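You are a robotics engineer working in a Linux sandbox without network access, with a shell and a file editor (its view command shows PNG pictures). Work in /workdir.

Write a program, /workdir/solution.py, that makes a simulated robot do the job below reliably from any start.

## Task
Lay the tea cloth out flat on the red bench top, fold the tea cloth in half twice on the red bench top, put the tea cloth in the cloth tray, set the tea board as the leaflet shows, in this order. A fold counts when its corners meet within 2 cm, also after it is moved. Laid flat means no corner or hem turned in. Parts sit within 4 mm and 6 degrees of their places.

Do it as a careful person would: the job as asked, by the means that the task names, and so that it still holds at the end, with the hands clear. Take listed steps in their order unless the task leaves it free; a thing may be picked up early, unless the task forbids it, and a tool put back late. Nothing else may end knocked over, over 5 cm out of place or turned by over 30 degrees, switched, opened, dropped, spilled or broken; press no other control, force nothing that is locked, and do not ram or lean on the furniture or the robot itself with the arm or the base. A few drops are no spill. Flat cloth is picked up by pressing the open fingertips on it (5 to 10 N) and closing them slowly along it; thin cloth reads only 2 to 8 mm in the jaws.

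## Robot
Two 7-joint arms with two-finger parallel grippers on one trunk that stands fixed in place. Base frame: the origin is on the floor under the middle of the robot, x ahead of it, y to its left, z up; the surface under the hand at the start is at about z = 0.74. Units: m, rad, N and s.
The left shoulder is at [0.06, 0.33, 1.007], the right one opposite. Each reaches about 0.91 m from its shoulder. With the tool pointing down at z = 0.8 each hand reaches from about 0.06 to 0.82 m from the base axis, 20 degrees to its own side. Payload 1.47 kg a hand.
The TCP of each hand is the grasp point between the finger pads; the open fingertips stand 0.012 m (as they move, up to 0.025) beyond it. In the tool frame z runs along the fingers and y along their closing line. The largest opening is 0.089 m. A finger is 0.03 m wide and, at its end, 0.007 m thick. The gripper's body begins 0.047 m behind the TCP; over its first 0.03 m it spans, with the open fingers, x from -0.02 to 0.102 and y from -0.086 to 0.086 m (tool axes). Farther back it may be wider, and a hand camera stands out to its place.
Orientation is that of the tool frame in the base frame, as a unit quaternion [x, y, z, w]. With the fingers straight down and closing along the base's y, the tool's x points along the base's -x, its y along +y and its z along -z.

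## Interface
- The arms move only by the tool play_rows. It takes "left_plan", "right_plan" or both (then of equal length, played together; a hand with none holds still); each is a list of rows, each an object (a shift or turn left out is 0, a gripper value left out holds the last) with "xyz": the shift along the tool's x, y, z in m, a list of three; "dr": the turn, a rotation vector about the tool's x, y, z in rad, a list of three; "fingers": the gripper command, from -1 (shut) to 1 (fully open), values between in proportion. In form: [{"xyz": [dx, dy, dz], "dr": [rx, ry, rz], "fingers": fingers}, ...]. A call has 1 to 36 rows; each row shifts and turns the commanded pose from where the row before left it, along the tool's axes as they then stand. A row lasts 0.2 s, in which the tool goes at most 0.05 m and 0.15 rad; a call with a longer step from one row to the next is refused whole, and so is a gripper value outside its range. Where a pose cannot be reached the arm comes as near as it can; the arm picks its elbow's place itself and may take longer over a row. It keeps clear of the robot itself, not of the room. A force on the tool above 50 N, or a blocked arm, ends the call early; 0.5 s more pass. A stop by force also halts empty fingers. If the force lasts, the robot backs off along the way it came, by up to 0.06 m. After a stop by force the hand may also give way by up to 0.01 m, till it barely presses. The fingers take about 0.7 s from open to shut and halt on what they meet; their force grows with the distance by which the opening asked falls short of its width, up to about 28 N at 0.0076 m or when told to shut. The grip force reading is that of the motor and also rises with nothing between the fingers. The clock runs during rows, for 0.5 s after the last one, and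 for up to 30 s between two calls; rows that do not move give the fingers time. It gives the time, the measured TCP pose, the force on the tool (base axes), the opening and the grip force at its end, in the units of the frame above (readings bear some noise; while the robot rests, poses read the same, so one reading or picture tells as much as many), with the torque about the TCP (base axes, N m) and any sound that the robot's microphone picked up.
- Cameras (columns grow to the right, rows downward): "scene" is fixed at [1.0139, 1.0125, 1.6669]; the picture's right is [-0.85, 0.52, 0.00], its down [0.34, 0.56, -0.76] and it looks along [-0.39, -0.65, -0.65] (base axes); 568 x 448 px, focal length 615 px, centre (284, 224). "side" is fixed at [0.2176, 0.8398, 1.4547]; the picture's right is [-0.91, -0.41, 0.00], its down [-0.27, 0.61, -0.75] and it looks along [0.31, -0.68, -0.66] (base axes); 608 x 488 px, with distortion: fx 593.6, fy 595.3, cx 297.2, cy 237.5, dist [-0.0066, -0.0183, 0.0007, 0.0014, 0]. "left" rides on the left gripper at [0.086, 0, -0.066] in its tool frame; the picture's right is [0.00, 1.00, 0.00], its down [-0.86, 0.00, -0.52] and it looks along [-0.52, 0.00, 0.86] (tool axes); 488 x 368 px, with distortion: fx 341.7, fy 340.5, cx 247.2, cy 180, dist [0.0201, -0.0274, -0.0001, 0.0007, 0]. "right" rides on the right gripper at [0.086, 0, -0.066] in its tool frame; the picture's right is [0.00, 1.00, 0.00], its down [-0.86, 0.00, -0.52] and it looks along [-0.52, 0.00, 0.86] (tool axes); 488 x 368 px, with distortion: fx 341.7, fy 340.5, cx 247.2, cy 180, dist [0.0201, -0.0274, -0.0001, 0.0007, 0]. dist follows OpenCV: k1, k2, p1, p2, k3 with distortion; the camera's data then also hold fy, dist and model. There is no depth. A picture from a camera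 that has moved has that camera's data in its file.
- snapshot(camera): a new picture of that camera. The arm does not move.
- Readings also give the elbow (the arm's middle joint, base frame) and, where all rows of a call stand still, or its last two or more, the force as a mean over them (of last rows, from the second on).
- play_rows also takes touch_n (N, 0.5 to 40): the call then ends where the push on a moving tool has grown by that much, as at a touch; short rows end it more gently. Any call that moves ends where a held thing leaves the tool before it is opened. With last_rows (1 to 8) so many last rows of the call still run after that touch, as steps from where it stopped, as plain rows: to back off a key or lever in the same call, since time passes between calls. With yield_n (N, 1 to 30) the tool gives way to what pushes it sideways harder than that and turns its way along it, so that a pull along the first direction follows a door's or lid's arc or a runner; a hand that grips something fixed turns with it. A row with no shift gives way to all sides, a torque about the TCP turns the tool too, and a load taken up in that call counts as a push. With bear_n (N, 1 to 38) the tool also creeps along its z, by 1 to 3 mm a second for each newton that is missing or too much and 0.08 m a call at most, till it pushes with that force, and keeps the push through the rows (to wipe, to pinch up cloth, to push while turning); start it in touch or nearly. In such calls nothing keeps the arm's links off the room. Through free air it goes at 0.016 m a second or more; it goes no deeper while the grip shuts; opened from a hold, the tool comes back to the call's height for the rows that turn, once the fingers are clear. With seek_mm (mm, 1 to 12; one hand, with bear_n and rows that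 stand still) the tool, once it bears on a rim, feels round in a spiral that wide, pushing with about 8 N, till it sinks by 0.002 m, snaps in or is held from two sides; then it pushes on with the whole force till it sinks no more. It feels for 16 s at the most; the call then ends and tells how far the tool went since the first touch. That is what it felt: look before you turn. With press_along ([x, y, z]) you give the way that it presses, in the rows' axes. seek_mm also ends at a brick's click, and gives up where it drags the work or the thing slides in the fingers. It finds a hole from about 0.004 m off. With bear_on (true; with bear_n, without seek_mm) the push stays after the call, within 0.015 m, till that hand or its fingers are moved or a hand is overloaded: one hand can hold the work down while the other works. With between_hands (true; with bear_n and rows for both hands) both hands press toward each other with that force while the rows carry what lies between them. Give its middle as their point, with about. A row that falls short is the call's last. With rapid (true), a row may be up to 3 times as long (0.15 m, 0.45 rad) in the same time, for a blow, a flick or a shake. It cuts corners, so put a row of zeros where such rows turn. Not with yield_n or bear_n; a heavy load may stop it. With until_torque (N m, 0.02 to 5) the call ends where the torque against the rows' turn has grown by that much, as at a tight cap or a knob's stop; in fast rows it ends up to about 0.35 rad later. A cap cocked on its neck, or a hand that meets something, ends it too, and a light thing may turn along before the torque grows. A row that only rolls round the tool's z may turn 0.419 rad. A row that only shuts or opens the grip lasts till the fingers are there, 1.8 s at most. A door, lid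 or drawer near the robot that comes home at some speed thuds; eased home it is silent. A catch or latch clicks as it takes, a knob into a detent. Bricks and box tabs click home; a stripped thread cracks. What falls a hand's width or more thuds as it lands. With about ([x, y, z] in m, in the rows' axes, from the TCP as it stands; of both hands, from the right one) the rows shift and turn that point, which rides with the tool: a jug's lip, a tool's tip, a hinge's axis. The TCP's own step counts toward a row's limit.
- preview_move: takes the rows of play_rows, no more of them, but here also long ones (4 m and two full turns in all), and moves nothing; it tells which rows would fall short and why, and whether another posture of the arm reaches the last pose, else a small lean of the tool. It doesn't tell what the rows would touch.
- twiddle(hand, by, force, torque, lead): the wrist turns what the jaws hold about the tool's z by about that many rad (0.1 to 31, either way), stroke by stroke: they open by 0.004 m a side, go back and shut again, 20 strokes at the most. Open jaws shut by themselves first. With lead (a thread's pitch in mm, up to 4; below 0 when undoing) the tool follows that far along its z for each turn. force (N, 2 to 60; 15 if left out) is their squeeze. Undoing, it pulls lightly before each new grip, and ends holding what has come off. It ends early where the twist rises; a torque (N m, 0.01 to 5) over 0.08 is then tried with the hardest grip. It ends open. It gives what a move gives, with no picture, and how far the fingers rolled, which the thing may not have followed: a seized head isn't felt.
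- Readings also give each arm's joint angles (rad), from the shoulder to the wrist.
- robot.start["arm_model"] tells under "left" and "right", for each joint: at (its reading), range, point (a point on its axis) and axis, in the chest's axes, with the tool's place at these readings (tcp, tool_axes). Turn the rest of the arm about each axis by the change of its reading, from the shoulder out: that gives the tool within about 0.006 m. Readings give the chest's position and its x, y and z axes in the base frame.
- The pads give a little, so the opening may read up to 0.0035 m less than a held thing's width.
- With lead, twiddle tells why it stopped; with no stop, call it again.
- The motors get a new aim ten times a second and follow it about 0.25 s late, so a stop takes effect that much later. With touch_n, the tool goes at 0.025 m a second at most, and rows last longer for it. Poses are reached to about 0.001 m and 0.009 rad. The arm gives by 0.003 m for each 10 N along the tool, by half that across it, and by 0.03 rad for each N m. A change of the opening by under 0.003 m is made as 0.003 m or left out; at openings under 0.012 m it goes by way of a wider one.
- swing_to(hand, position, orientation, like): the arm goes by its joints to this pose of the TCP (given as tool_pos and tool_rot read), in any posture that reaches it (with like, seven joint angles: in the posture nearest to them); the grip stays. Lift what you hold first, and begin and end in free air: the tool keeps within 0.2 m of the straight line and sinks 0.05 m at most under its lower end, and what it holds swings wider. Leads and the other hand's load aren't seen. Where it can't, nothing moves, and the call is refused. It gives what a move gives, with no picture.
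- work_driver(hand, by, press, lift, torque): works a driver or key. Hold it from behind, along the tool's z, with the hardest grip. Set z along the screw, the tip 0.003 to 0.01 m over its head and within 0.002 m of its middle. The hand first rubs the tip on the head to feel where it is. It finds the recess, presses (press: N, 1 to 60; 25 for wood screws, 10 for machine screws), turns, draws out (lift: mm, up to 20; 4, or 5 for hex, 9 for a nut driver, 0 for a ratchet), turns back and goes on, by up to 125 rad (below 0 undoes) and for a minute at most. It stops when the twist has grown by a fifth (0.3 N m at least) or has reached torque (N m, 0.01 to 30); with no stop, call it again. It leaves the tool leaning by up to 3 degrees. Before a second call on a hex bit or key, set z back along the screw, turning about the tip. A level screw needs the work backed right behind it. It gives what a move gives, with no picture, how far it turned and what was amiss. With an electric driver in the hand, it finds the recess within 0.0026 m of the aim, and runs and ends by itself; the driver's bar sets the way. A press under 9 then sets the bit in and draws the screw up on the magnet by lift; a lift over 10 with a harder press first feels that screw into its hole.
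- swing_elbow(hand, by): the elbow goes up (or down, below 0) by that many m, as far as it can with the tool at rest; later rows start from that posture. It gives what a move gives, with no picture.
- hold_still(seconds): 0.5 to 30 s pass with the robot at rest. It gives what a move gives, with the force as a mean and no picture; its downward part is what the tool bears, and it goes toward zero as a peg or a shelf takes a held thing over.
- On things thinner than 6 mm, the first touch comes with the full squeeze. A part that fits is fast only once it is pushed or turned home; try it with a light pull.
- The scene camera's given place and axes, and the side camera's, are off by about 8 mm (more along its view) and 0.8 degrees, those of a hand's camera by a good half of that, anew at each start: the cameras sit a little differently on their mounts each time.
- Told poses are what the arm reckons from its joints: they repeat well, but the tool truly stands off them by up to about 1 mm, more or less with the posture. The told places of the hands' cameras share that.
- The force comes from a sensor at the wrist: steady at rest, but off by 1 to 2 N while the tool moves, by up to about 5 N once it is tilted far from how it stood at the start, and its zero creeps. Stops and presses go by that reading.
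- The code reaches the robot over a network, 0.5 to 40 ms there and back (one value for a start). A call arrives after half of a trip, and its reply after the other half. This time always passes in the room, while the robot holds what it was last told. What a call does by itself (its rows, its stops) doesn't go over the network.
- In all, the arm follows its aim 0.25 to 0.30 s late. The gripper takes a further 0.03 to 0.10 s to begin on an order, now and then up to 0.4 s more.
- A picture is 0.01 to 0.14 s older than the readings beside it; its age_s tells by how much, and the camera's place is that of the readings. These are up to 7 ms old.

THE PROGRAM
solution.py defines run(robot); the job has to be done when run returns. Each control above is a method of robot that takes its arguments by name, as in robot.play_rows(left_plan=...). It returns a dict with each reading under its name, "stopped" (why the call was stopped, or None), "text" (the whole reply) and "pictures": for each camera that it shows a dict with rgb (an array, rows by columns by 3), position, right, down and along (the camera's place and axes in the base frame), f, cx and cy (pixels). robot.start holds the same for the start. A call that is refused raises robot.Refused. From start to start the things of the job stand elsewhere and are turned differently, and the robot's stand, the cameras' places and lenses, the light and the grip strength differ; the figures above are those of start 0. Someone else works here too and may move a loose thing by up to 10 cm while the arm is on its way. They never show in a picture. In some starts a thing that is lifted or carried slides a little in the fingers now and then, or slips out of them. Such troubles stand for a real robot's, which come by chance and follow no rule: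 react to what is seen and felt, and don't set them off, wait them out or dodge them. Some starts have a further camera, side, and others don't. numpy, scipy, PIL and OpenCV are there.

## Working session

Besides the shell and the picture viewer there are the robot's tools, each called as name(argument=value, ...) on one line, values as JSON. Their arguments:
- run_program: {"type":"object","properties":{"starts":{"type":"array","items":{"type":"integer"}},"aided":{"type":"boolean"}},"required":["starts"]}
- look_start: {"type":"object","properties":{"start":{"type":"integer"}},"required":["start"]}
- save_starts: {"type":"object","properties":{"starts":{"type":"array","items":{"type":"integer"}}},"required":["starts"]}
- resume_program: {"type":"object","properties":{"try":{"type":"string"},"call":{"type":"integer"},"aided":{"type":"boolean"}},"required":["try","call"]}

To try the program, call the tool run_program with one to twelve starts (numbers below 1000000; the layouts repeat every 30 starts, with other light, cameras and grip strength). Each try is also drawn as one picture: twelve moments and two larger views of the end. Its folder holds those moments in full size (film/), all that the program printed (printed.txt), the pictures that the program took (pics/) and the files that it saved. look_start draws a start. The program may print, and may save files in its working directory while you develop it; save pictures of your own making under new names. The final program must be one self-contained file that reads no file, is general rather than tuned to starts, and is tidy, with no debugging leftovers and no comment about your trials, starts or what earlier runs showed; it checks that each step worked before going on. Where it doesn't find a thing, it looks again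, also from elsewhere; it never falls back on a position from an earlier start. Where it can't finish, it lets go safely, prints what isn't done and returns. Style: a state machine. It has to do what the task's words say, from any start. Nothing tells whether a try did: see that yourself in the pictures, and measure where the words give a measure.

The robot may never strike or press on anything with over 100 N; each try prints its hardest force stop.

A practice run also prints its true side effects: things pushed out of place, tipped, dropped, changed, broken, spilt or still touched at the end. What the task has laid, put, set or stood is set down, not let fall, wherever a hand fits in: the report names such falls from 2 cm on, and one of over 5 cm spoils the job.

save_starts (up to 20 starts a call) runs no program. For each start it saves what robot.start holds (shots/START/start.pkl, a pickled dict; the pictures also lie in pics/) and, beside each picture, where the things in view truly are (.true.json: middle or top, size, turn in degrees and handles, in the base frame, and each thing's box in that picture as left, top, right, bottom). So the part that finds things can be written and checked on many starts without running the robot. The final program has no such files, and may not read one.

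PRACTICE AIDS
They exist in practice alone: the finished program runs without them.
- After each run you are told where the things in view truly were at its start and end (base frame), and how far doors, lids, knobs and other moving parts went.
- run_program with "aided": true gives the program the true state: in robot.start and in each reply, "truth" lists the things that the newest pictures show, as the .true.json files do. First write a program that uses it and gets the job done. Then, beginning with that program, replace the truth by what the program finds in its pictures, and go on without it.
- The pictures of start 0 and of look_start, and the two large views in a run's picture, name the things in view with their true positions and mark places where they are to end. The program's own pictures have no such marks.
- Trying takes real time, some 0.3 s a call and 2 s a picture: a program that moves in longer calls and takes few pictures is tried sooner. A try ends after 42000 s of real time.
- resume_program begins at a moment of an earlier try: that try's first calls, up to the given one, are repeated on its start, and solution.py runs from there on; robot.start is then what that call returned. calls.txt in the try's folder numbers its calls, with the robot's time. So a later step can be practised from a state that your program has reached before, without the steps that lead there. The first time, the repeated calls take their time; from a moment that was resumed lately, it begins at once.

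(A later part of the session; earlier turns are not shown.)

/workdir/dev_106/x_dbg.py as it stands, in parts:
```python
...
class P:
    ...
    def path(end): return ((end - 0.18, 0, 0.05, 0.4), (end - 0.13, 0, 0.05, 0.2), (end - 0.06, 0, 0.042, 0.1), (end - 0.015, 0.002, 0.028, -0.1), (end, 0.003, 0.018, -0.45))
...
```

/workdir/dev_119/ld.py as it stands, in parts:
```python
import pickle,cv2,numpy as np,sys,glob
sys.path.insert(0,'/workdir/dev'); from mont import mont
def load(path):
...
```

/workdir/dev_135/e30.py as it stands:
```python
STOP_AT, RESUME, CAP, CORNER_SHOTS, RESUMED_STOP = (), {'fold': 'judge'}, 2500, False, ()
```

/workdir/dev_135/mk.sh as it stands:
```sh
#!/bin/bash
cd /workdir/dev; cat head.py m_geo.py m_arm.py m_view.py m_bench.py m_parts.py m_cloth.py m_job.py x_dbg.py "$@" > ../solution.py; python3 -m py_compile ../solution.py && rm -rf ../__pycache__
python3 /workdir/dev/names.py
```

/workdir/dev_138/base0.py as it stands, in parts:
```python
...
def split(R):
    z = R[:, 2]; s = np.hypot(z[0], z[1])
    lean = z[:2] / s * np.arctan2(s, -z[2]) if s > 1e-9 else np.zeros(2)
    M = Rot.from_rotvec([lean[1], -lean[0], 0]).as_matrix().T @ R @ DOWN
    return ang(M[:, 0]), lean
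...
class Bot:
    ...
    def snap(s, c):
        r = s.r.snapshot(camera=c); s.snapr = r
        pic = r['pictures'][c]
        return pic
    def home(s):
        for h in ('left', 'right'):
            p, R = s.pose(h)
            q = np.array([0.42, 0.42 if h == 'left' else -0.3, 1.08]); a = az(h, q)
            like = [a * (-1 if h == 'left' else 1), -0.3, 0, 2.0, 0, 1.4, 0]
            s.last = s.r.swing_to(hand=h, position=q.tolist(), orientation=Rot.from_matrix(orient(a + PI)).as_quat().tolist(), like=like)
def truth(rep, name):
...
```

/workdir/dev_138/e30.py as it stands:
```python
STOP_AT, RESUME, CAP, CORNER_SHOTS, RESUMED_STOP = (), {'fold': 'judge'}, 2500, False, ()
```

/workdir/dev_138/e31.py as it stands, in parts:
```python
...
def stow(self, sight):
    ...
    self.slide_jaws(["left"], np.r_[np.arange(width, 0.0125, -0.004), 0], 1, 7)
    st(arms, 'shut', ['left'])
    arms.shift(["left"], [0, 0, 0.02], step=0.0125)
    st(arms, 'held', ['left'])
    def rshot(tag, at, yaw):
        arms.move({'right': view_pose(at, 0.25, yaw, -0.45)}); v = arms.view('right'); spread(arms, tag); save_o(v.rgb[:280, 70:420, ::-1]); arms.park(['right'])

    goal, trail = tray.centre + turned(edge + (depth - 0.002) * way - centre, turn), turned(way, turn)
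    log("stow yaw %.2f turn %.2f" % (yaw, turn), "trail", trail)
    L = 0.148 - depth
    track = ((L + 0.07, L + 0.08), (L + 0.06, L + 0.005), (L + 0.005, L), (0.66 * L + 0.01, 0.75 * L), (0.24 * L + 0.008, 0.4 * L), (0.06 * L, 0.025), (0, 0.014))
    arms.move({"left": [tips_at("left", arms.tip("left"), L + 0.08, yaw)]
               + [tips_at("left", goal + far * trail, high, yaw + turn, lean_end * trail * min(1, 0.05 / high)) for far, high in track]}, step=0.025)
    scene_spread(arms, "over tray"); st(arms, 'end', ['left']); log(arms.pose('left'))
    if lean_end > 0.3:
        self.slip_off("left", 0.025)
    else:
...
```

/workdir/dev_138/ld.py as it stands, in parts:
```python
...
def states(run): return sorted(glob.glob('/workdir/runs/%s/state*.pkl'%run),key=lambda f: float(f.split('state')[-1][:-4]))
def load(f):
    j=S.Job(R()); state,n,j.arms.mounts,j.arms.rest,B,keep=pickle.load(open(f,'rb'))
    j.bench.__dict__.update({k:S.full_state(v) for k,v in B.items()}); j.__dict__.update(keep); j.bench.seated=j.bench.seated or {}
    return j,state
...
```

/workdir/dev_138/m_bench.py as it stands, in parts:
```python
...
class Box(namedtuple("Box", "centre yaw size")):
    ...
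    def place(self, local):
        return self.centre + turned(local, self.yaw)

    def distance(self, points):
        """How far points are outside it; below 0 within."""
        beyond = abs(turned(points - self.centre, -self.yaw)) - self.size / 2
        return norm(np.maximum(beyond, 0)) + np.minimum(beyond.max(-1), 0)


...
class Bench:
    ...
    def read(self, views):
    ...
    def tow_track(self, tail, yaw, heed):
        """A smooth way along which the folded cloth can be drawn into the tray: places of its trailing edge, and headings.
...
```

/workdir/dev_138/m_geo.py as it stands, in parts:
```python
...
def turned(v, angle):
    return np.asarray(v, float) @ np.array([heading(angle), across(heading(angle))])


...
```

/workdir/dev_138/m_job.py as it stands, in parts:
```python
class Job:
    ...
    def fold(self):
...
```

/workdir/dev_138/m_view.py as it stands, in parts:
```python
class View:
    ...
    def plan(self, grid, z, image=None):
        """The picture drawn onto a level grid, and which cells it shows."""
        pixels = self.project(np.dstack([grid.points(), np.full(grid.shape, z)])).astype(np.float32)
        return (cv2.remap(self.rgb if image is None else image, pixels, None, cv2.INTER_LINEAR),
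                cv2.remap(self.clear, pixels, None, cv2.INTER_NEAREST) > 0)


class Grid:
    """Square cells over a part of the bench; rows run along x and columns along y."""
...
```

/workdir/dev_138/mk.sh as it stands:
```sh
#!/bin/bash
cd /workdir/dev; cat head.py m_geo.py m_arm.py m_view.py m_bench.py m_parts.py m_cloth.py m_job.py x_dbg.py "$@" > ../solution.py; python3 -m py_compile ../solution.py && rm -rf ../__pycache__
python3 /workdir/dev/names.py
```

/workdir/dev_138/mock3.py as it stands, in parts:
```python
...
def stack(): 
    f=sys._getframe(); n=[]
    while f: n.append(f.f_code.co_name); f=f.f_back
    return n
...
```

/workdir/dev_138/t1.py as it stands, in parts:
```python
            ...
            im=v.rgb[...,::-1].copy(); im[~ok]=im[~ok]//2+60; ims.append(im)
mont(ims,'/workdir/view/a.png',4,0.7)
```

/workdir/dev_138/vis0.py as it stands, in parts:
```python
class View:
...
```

View /workdir/runs/138_start489/film.png

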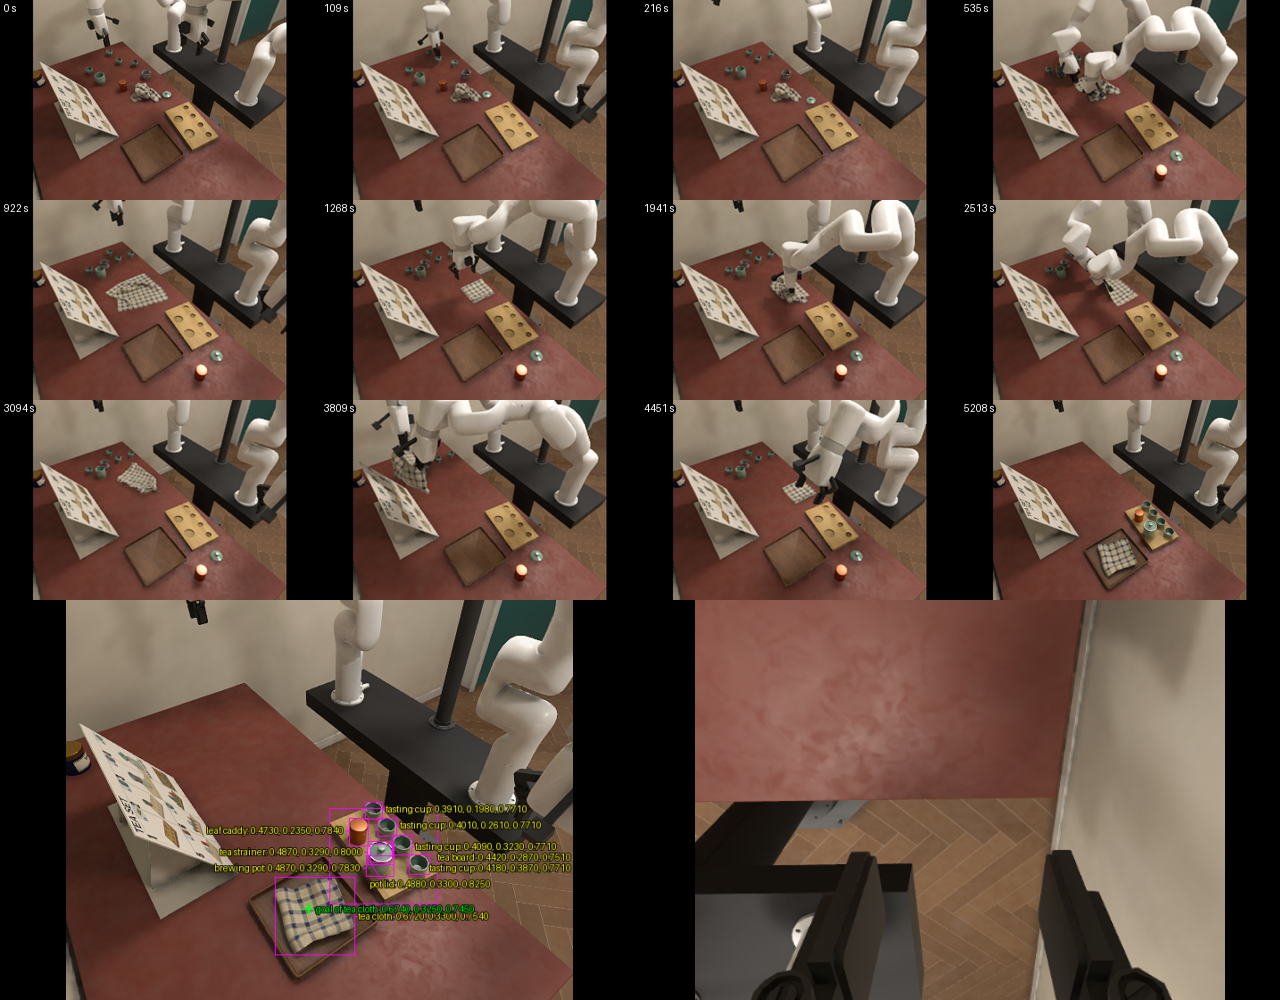

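```bash
cd /workdir; cat > dev/looks.py <<'E'
"""looks.py RUN kind cols size [from to]: montage of the cloth looks of a clean run; kind j = judge looks, s = stack looks"""
import sys,json,glob; sys.path.insert(0,'/workdir/dev')
from ld import *
run,kind,cols,size=sys.argv[1],sys.argv[2],int(sys.argv[3]),int(sys.argv[4]); lo,hi=map(int,sys.argv[5:7]) if len(sys.argv)>5 else (0,99999)
def view(f):
    p=json.load(open(f)); p['rgb']=cv2.imread(f[:-4]+'png')[...,::-1].copy(); return S.View(p,.089)
ims=[]
F=sorted(glob.glob('/workdir/runs/%s/pics/*.json'%run),key=lambda f:int(f.split('/')[-1].split('_')[0])); F=[f for f in F if '/000_' not in f and 'true' not in f]
calls=[l.split() for l in open('/workdir/runs/%s/calls.txt'%run) if 'snapshot' in l]
for f,c in zip(F,calls):
    if 'left' not in f or not lo<=int(c[0])<=hi: continue
    p=json.load(open(f)); e,a=np.array(p['position']),np.array(p['along']); d=(.74-e[2])/a[2]; at=(e+d*a)[:2]+[.06*d,0]
    k='j' if abs(d-.53)<.006 else 's' if min(abs(d-.35),abs(d-.3),abs(d-.42))<.004 else ''
    if not k or k not in kind: continue
    h=.25 if k=='j' or d>.4 else .15; G=S.Grid(at-h,at+h,2*h/size); v=view(f); im=v.plan(G,.745)[0][::-1,::-1,::-1][:size,:size].copy()
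    cv2.putText(im,'%s %ss'%(c[0],c[1][:-2]),(2,12),0,.42,(0,255,255),1); ims.append(im); print(c[0],f.split('/')[-1],end='; ')
ims+=[0*ims[0]]*(-len(ims)%cols)
cv2.imwrite('/workdir/view/a.png',np.vstack([np.hstack(ims[i:i+cols]) for i in range(0,len(ims),cols)]))
E
python3 dev/looks.py 138_start489 s 5 280
```

```text
532 590_left.json; 554 612_left.json; 566 625_left.json; 577 636_left.json; 583 642_left.json; 602 662_left.json; 605 665_left.json; 686 748_left.json; 689 751_left.json; 1105 1177_left.json; 1122 1195_left.json; 1134 1207_left.json; 1145 1218_left.json; 1151 1224_left.json; 1169 1242_left.json; 1172 1245_left.json; 1219 1293_left.json; 1222 1296_left.json; 1893 1976_left.json; 1910 1993_left.json; 1922 2005_left.json; 1933 2016_left.json; 1939 2023_left.json; 1958 2042_left.json; 
```

View /workdir/view/a.png

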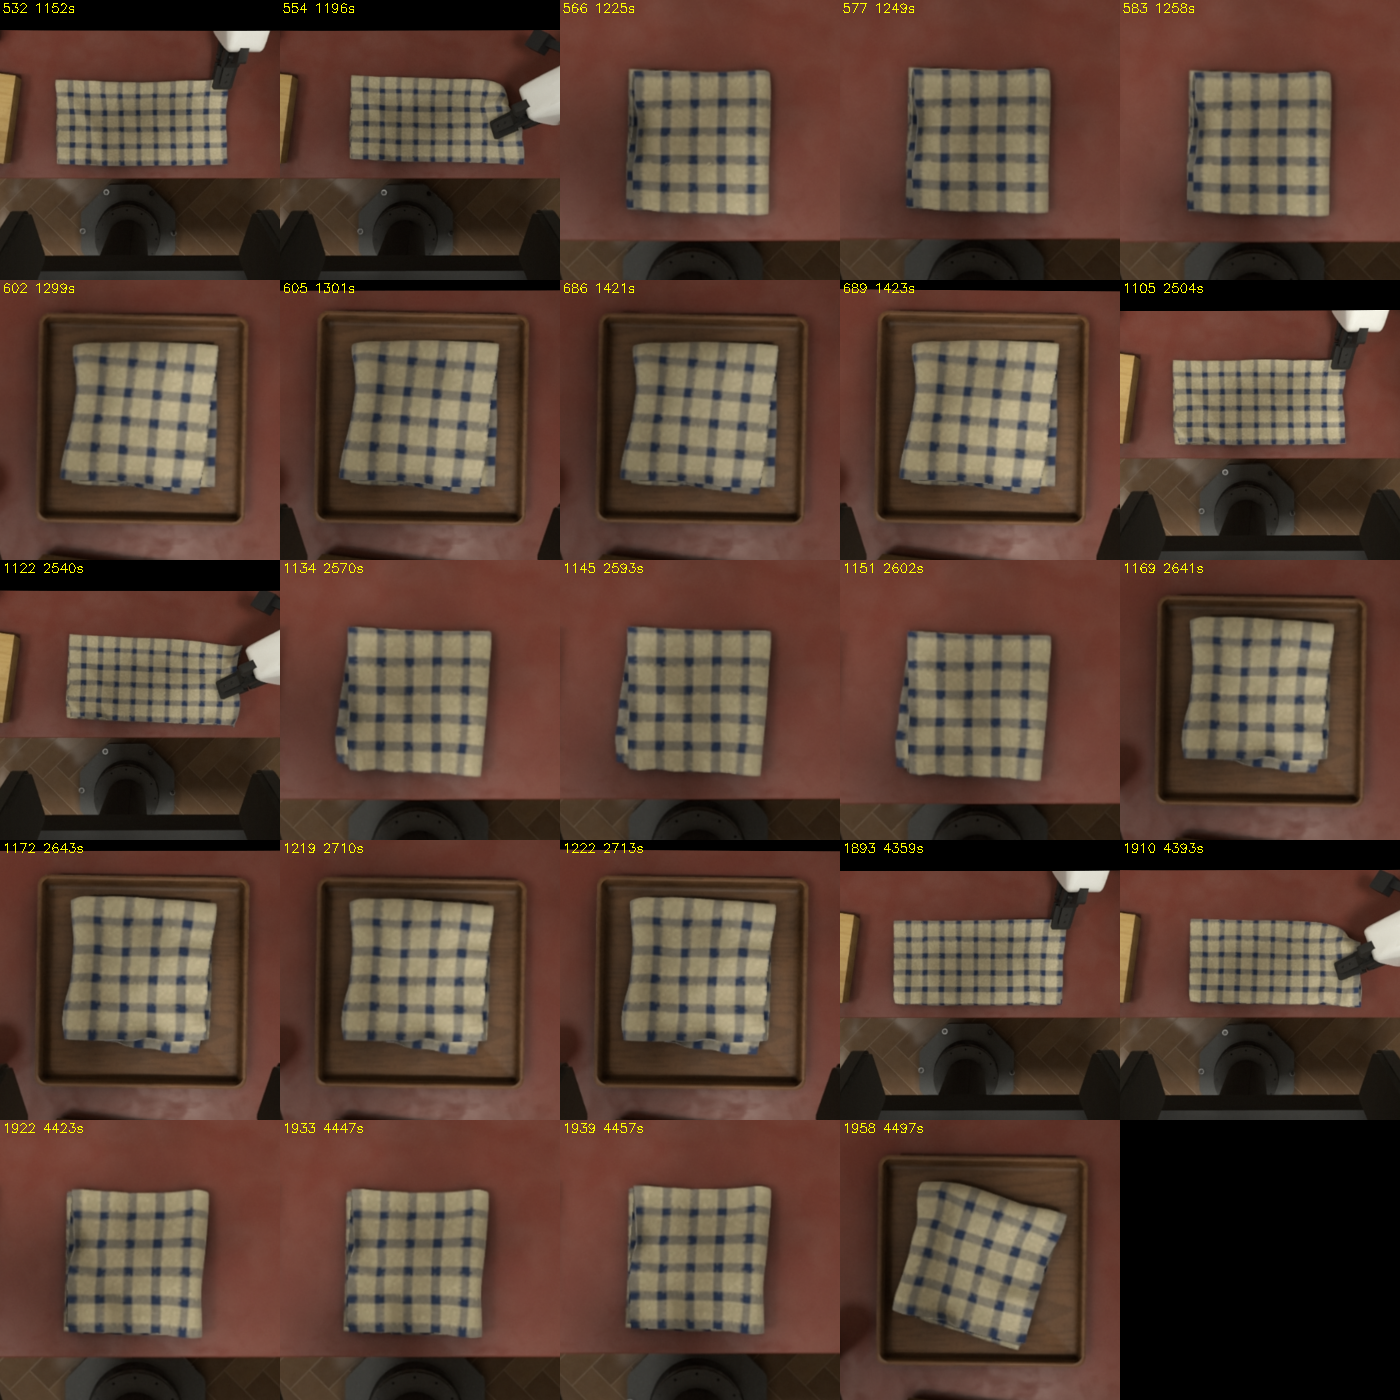

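```bash
cd /workdir; cat dev/tracks.py | head -40; cat dev/stows.py | head -40; ls -d runs/1[0-3]*_start* | awk -F'start' '{ if ($2%30==9) print $0}'; dev/mk.sh e30.py
```

```text
import sys; sys.path.insert(0,'/workdir/dev')
exec(open('/workdir/dev/topc.py').read().split("if __name__")[0])
def bench_of(B):
    b=Bench(None); b.__dict__.update({k:(Box(*x[1:]) if isinstance(x,tuple) and isinstance(x[0],str) and x[0]=='Box' else x) for k,x in B.items()})
    b.loose=[Part([k for k in KINDS if k.name==x[1]][0],*x[2:]) for x in B['loose']]; b.seated={}; return b
def draw(b,track,text):
    im=np.full((250,330,3),60,np.uint8); px=lambda p:np.round(np.stack([(.85-p[...,1])*300,(.95-p[...,0])*300],-1)).astype(np.int32)
    cv2.line(im,px(np.array([b.near,1])),px(np.array([b.near,-1])),(0,0,200))
    for box,c in((b.tray,(0,140,255)),(b.board,(0,255,255)),(b.leaflet,(255,255,255))):
        cv2.polylines(im,[px(np.array([box.place(box.size*s/2) for s in([1,1],[1,-1],[-1,-1],[-1,1])]))],True,c,2)
    for p in b.loose: cv2.circle(im,px(p.at),7,(200,200,0),1)
    for p,y in list(zip(*track))[::5]:
        Q=p+turned(np.array([[0,.075],[.15,.075],[.15,-.075],[0,-.075]]),y); cv2.polylines(im,[px(Q)],True,(150,150,150),1); cv2.polylines(im,[px(Q[:2])],False,(0,255,0),1)
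    cv2.putText(im,text,(5,245),0,.5,(0,255,255),1); return im
def sheet(out,n):
    out+=[0*out[0]]*(-len(out)%n); cv2.imwrite('view/a.png',np.vstack([np.hstack(out[i:i+n]) for i in range(0,len(out),n)]))
if __name__=='__main__':
  out=[]
  for d,last,v,G,s,C,lev in stacks(sys.argv[1:]):
    if last=='fold': before=norm(C[:,None]-C).max(); continue
    B=[x for x in (pickle.load(open(f,'rb')) for f in sorted(glob.glob(d+'/state*.pkl'),key=lambda f:float(f.split('state')[-1][:-4]))) if x[0]=='judge_tray'][0][4]
    b=bench_of(B); out.append(draw(b,b.track,'%s %d -> %d'%(d[-3:],1000*before,1000*norm(C[:,None]-C).max())))
  sheet(out,5)
import sys,glob,pickle,re,numpy as np
np.set_printoptions(linewidth=200)
def frame(f):
    t=pickle.load(open(f,'rb'))[2][0]; C=np.array(t['own_corners']); m=np.array(t['centre'][:2]) if 'centre' in t else np.array(t['middle'][:2])
    d=C[:,:2].mean(0)-m; a=np.arctan2(d[1],d[0])-3*np.pi/4; R=np.array([[np.cos(a),np.sin(a)],[-np.sin(a),np.cos(a)]])
    return np.c_[C[:,:2]@R.T,C[:,2]],a
A=[]
for p in sys.argv[1:]:
  for d in sorted(glob.glob('/workdir/runs/%s_*'%p)):
    s=open(d+'/log.txt').read(); m=re.search(r'> stow[^>]*?o(\d+) sides[^>]*> judge_tray[^>]*?o(\d+) sides',s)
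    if not m: continue
    (B,_),(T,a)=[frame(d+'/sight%02d.pkl'%int(k)) for k in m.groups()]
    b=np.argmin(B[:,2]); two=min(((b+1)%4,(b+3)%4),key=lambda k:B[k,2]+T[k,2]); o=[b,two,(b+2)%4,(two+2)%4]
    B,T=[1000*(X[o]-X[o][1]) for X in (B,T)]; sp=lambda X:np.linalg.norm(X[:,None]-X[None],axis=-1).max()
    f=lambda X:' '.join('%3d,%3d|'%(x[0],x[1]) for x in np.round(X[[0,2,3]]))
    print(d[-12:].replace('_start','.'),'%4.0f'%np.degrees(a%(2*np.pi)),'%3.0f->%3.0f'%(sp(B),sp(T)),' before',f(B),' change',f(T-B),' after',f(T),'z',np.round(T[3,2]-T[0,2])); A.append((T-B)[[0,2,3],:2])
print(np.round(np.median(A,0),1).tolist(),np.round(np.std(A,0),1).tolist())
runs/107_start339
runs/131_start399
runs/138_start489
```

```bash
cd /workdir; cat > dev/trk3.py <<'E'
"""the stow track of every layout, from the newest state at stow"""
import sys; sys.path.insert(0,'/workdir/dev')
from ld import *
def draw(b,track,text,k=400):
    im=np.full((270,330,3),60,np.uint8); y0=b.fold[1]+.72; px=lambda p:np.round(np.stack([(y0-p[...,1])*k,(.9-p[...,0])*k],-1)).astype(np.int32)
    cv2.line(im,px(np.array([b.near,1])),px(np.array([b.near,-1])),(0,0,200))
    for box,c in((b.tray,(0,140,255)),(b.board,(0,255,255)),(b.leaflet,(255,255,255))):
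        cv2.polylines(im,[px(np.array([box.place(box.size*s/2) for s in([1,1],[1,-1],[-1,-1],[-1,1])]))],True,c,1)
    for p,y in list(zip(*track))[::5]:
        Q=p+S.turned(np.array([[0,.075],[.15,.075],[.15,-.075],[0,-.075]]),y); cv2.polylines(im,[px(Q)],True,(150,150,150),1); cv2.polylines(im,[px(Q[:2])],False,(0,255,0),1)
    cv2.putText(im,text,(5,262),0,.5,(0,255,255),1); return im
def benches():
    out={}
    for d in sorted(glob.glob('/workdir/runs/1[23]*_start*')):
        for f in states(d.split('/')[-1]):
            if pickle.load(open(f,'rb'))[0]=='judge_tray': out[int(d.split('start')[1])%30]=f; break
    return out
def gaps(b,track):
    O=np.array([(x,y) for x in np.linspace(0,.15,16) for y in (-.075,0,.075)]); P=np.array([p+S.turned(O,y) for p,y in zip(*track)])
    return 1000*b.board.distance(P).min(),1000*b.leaflet.distance(P).min()
if __name__=='__main__':
  out=[]
  for k,f in sorted(benches().items()):
    b=load(f)[0].bench; tr=b.tow_track(b.track[0][0],b.track[1][0],10)
    print(k,f.split('/')[-2],'board %d leaflet %d'%gaps(b,tr),'yaw %.2f'%tr[1][-1],'start',tr[0][0].round(3))
    if str(k) in sys.argv[1:]: out.append(draw(b,tr,'%d board %d leaflet %d'%(k,*gaps(b,tr))))
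  out+=[0*out[0]]*(-len(out)%4); cv2.imwrite('/workdir/view/a.png',np.vstack([np.hstack(out[i:i+4]) for i in range(0,len(out),4)]))
E
python3 dev/trk3.py 9 21 0 4 8 26 25 24
```

```text
clock 09:49:29
0 133_start420 board 79 leaflet 44 yaw 1.68 start [0.353 0.059]
1 123_start361 board 62 leaflet 43 yaw 1.48 start [0.336 0.046]
2 136_start452 board 60 leaflet 165 yaw 1.10 start [0.342 0.05 ]
4 133_start424 board 61 leaflet 33 yaw 1.55 start [ 0.338 -0.077]
5 123_start365 board 72 leaflet 32 yaw 1.73 start [0.34  0.051]
6 136_start456 board 15 leaflet 36 yaw 0.07 start [0.398 0.05 ]
7 124_start397 board 64 leaflet 64 yaw 1.76 start [0.355 0.03 ]
11 123_start371 board 125 leaflet 54 yaw 1.13 start [ 0.35  -0.006]
12 132_start402 board 15 leaflet 75 yaw 0.54 start [0.338 0.073]
13 132_start403 board 99 leaflet 128 yaw 1.24 start [0.34  0.076]
14 132_start404 board 55 leaflet 113 yaw 1.66 start [0.339 0.052]
15 133_start435 board 33 leaflet 35 yaw 1.36 start [0.28 0.09]
16 132_start406 board 95 leaflet 27 yaw 1.36 start [0.363 0.013]
17 132_start407 board 11 leaflet 49 yaw 0.52 start [0.356 0.048]
18 132_start408 board 67 leaflet 29 yaw 1.47 start [ 0.409 -0.034]
19 136_start469 board 45 leaflet 105 yaw 1.13 start [0.352 0.052]
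20 136_start440 board -11 leaflet 36 yaw 0.49 start [0.355 0.083]
21 136_start441 board 35 leaflet 119 yaw 1.27 start [0.344 0.035]
22 136_start442 board 10 leaflet 164 yaw 1.03 start [0.337 0.082]
23 136_start443 board 160 leaflet 73 yaw 1.45 start [0.339 0.011]
24 136_start444 board 43 leaflet 63 yaw 1.45 start [0.344 0.11 ]
25 136_start445 board 129 leaflet 88 yaw 1.31 start [0.317 0.053]
26 136_start446 board 89 leaflet 32 yaw 1.55 start [ 0.337 -0.05 ]
27 133_start417 board 82 leaflet 45 yaw 1.48 start [0.326 0.051]
28 136_start448 board 12 leaflet 164 yaw 0.52 start [0.333 0.057]
29 133_start419 board 79 leaflet 31 yaw 1.29 start [ 0.341 -0.06 ]
```

```bash
cd /workdir; python3 - <<'E'
s=open('dev/trk3.py').read()
s=s.replace("""            if pickle.load(open(f,'rb'))[0]=='judge_tray'""","""            if pickle.load(open(f,'rb'))[0]=='judge': out.setdefault(int(d.split('start')[1])%30,f)
            if pickle.load(open(f,'rb'))[0]=='judge_tray'""")
open('dev/trk3.py','w').write(s)
E
python3 dev/trk3.py 9 21 0 4 8 20 22 17 | grep -E "^(3|8|9|10) "
```

```text
3 124_start393 board 11 leaflet 33 yaw 0.19 start [ 0.341 -0.126]
8 131_start398 board 119 leaflet 30 yaw 1.27 start [0.341 0.054]
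9 131_start399 board 12 leaflet 29 yaw 1.43 start [0.356 0.019]
10 131_start400 board 54 leaflet 49 yaw 1.10 start [0.341 0.079]
```

View /workdir/view/a.png

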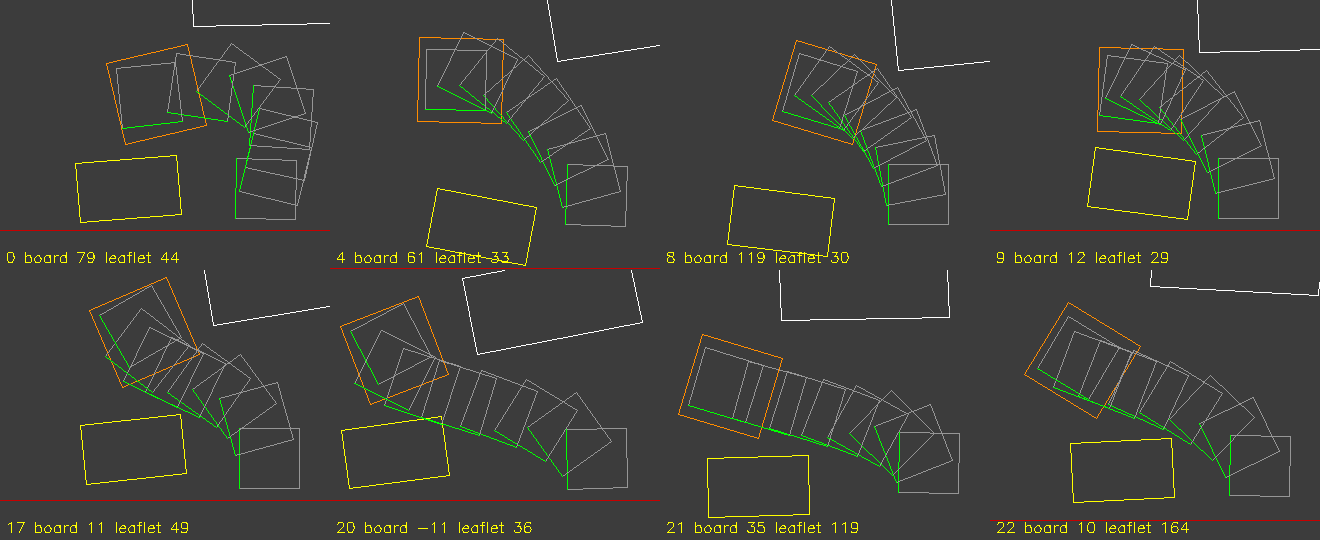

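```bash
cd /workdir; cat dev/e45.py dev/e44.py | cut -c1-220 | head -70
```

```text
STOP_AT, RESUME, CAP, CORNER_SHOTS, RESUMED_STOP = (), {}, 600, False, ()
def hang_state(a, tag):
    a.wait(1.0); a.shot = a.robot.snapshot(camera='scene'); t = truth(a.shot, 'tea cloth')[0]; C = np.array(t['own_corners'])
    log(tag, 'drop', np.round(1000 * (a.tip('left')[2] - C[:, 2])), 'x', np.round(1000 * (C[:, 0] - a.tip('left')[0])), a.width('left'), a.width('right'), a.last['time'])
    p = a.shot['pictures']['scene']; d = C.mean(0) - p['position']; u = int(p['cx'] + p['f'] * (d @ p['right']) / (d @ p['along'])); v = int(p['cy'] + p['f'] * (d @ p['down']) / (d @ p['along']))
    save_o(cv2.resize(np.ascontiguousarray(p['rgb'][max(v - 100, 0):v + 100, max(u - 100, 0):u + 100, ::-1]), (400, 400), interpolation=cv2.INTER_CUBIC))
def on_resume(job):
    a, sp, z = job.arms, job.spreader, job.bench.zone
    s = sp.look('left', job.cloth_at, 0.53); a.park(['left'])
    lay = min(sp.hem_grips(s, [1]), key=lambda l: abs(l.bearing))
    sp.pinch(lay.grips, PLEAT, splayed=True)
    span = norm(a.tip('left') - a.tip('right')) - 0.005
    a.move({h: [tips_at(h, a.tip(h), 0.08, a.pose(h)[3]), tips_at(h, z + [0, SIDE[h] * span / 2], 0.34, a.pose(h)[3], [0, -0.2 * SIDE[h]])] for h in HANDS}, step=0.035)
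    hang_state(a, 'hung')
    for pattern in ([.03, -.06, .06, -.06, .06, -.06, .03], [.05, -.1, .1, -.1, .1, -.1, .05], [.07, -.07, -.07, .07, .07, -.07, -.07, .07], [.07, -.14, .14, -.14, .14, -.14, .07]):
        t0 = a.last['time']; r = a.nudge({h: [np.array([x, 0, 0]) for x in pattern] for h in HANDS}, rapid=True)
        log(r, a.last['time'] - t0); hang_state(a, str(pattern[:3]))
    raise SystemExit
STOP_AT, RESUME, CAP, CORNER_SHOTS, RESUMED_STOP, STOP_DONE = (), {'fold': 'judge'}, 750, False, (), 3
```

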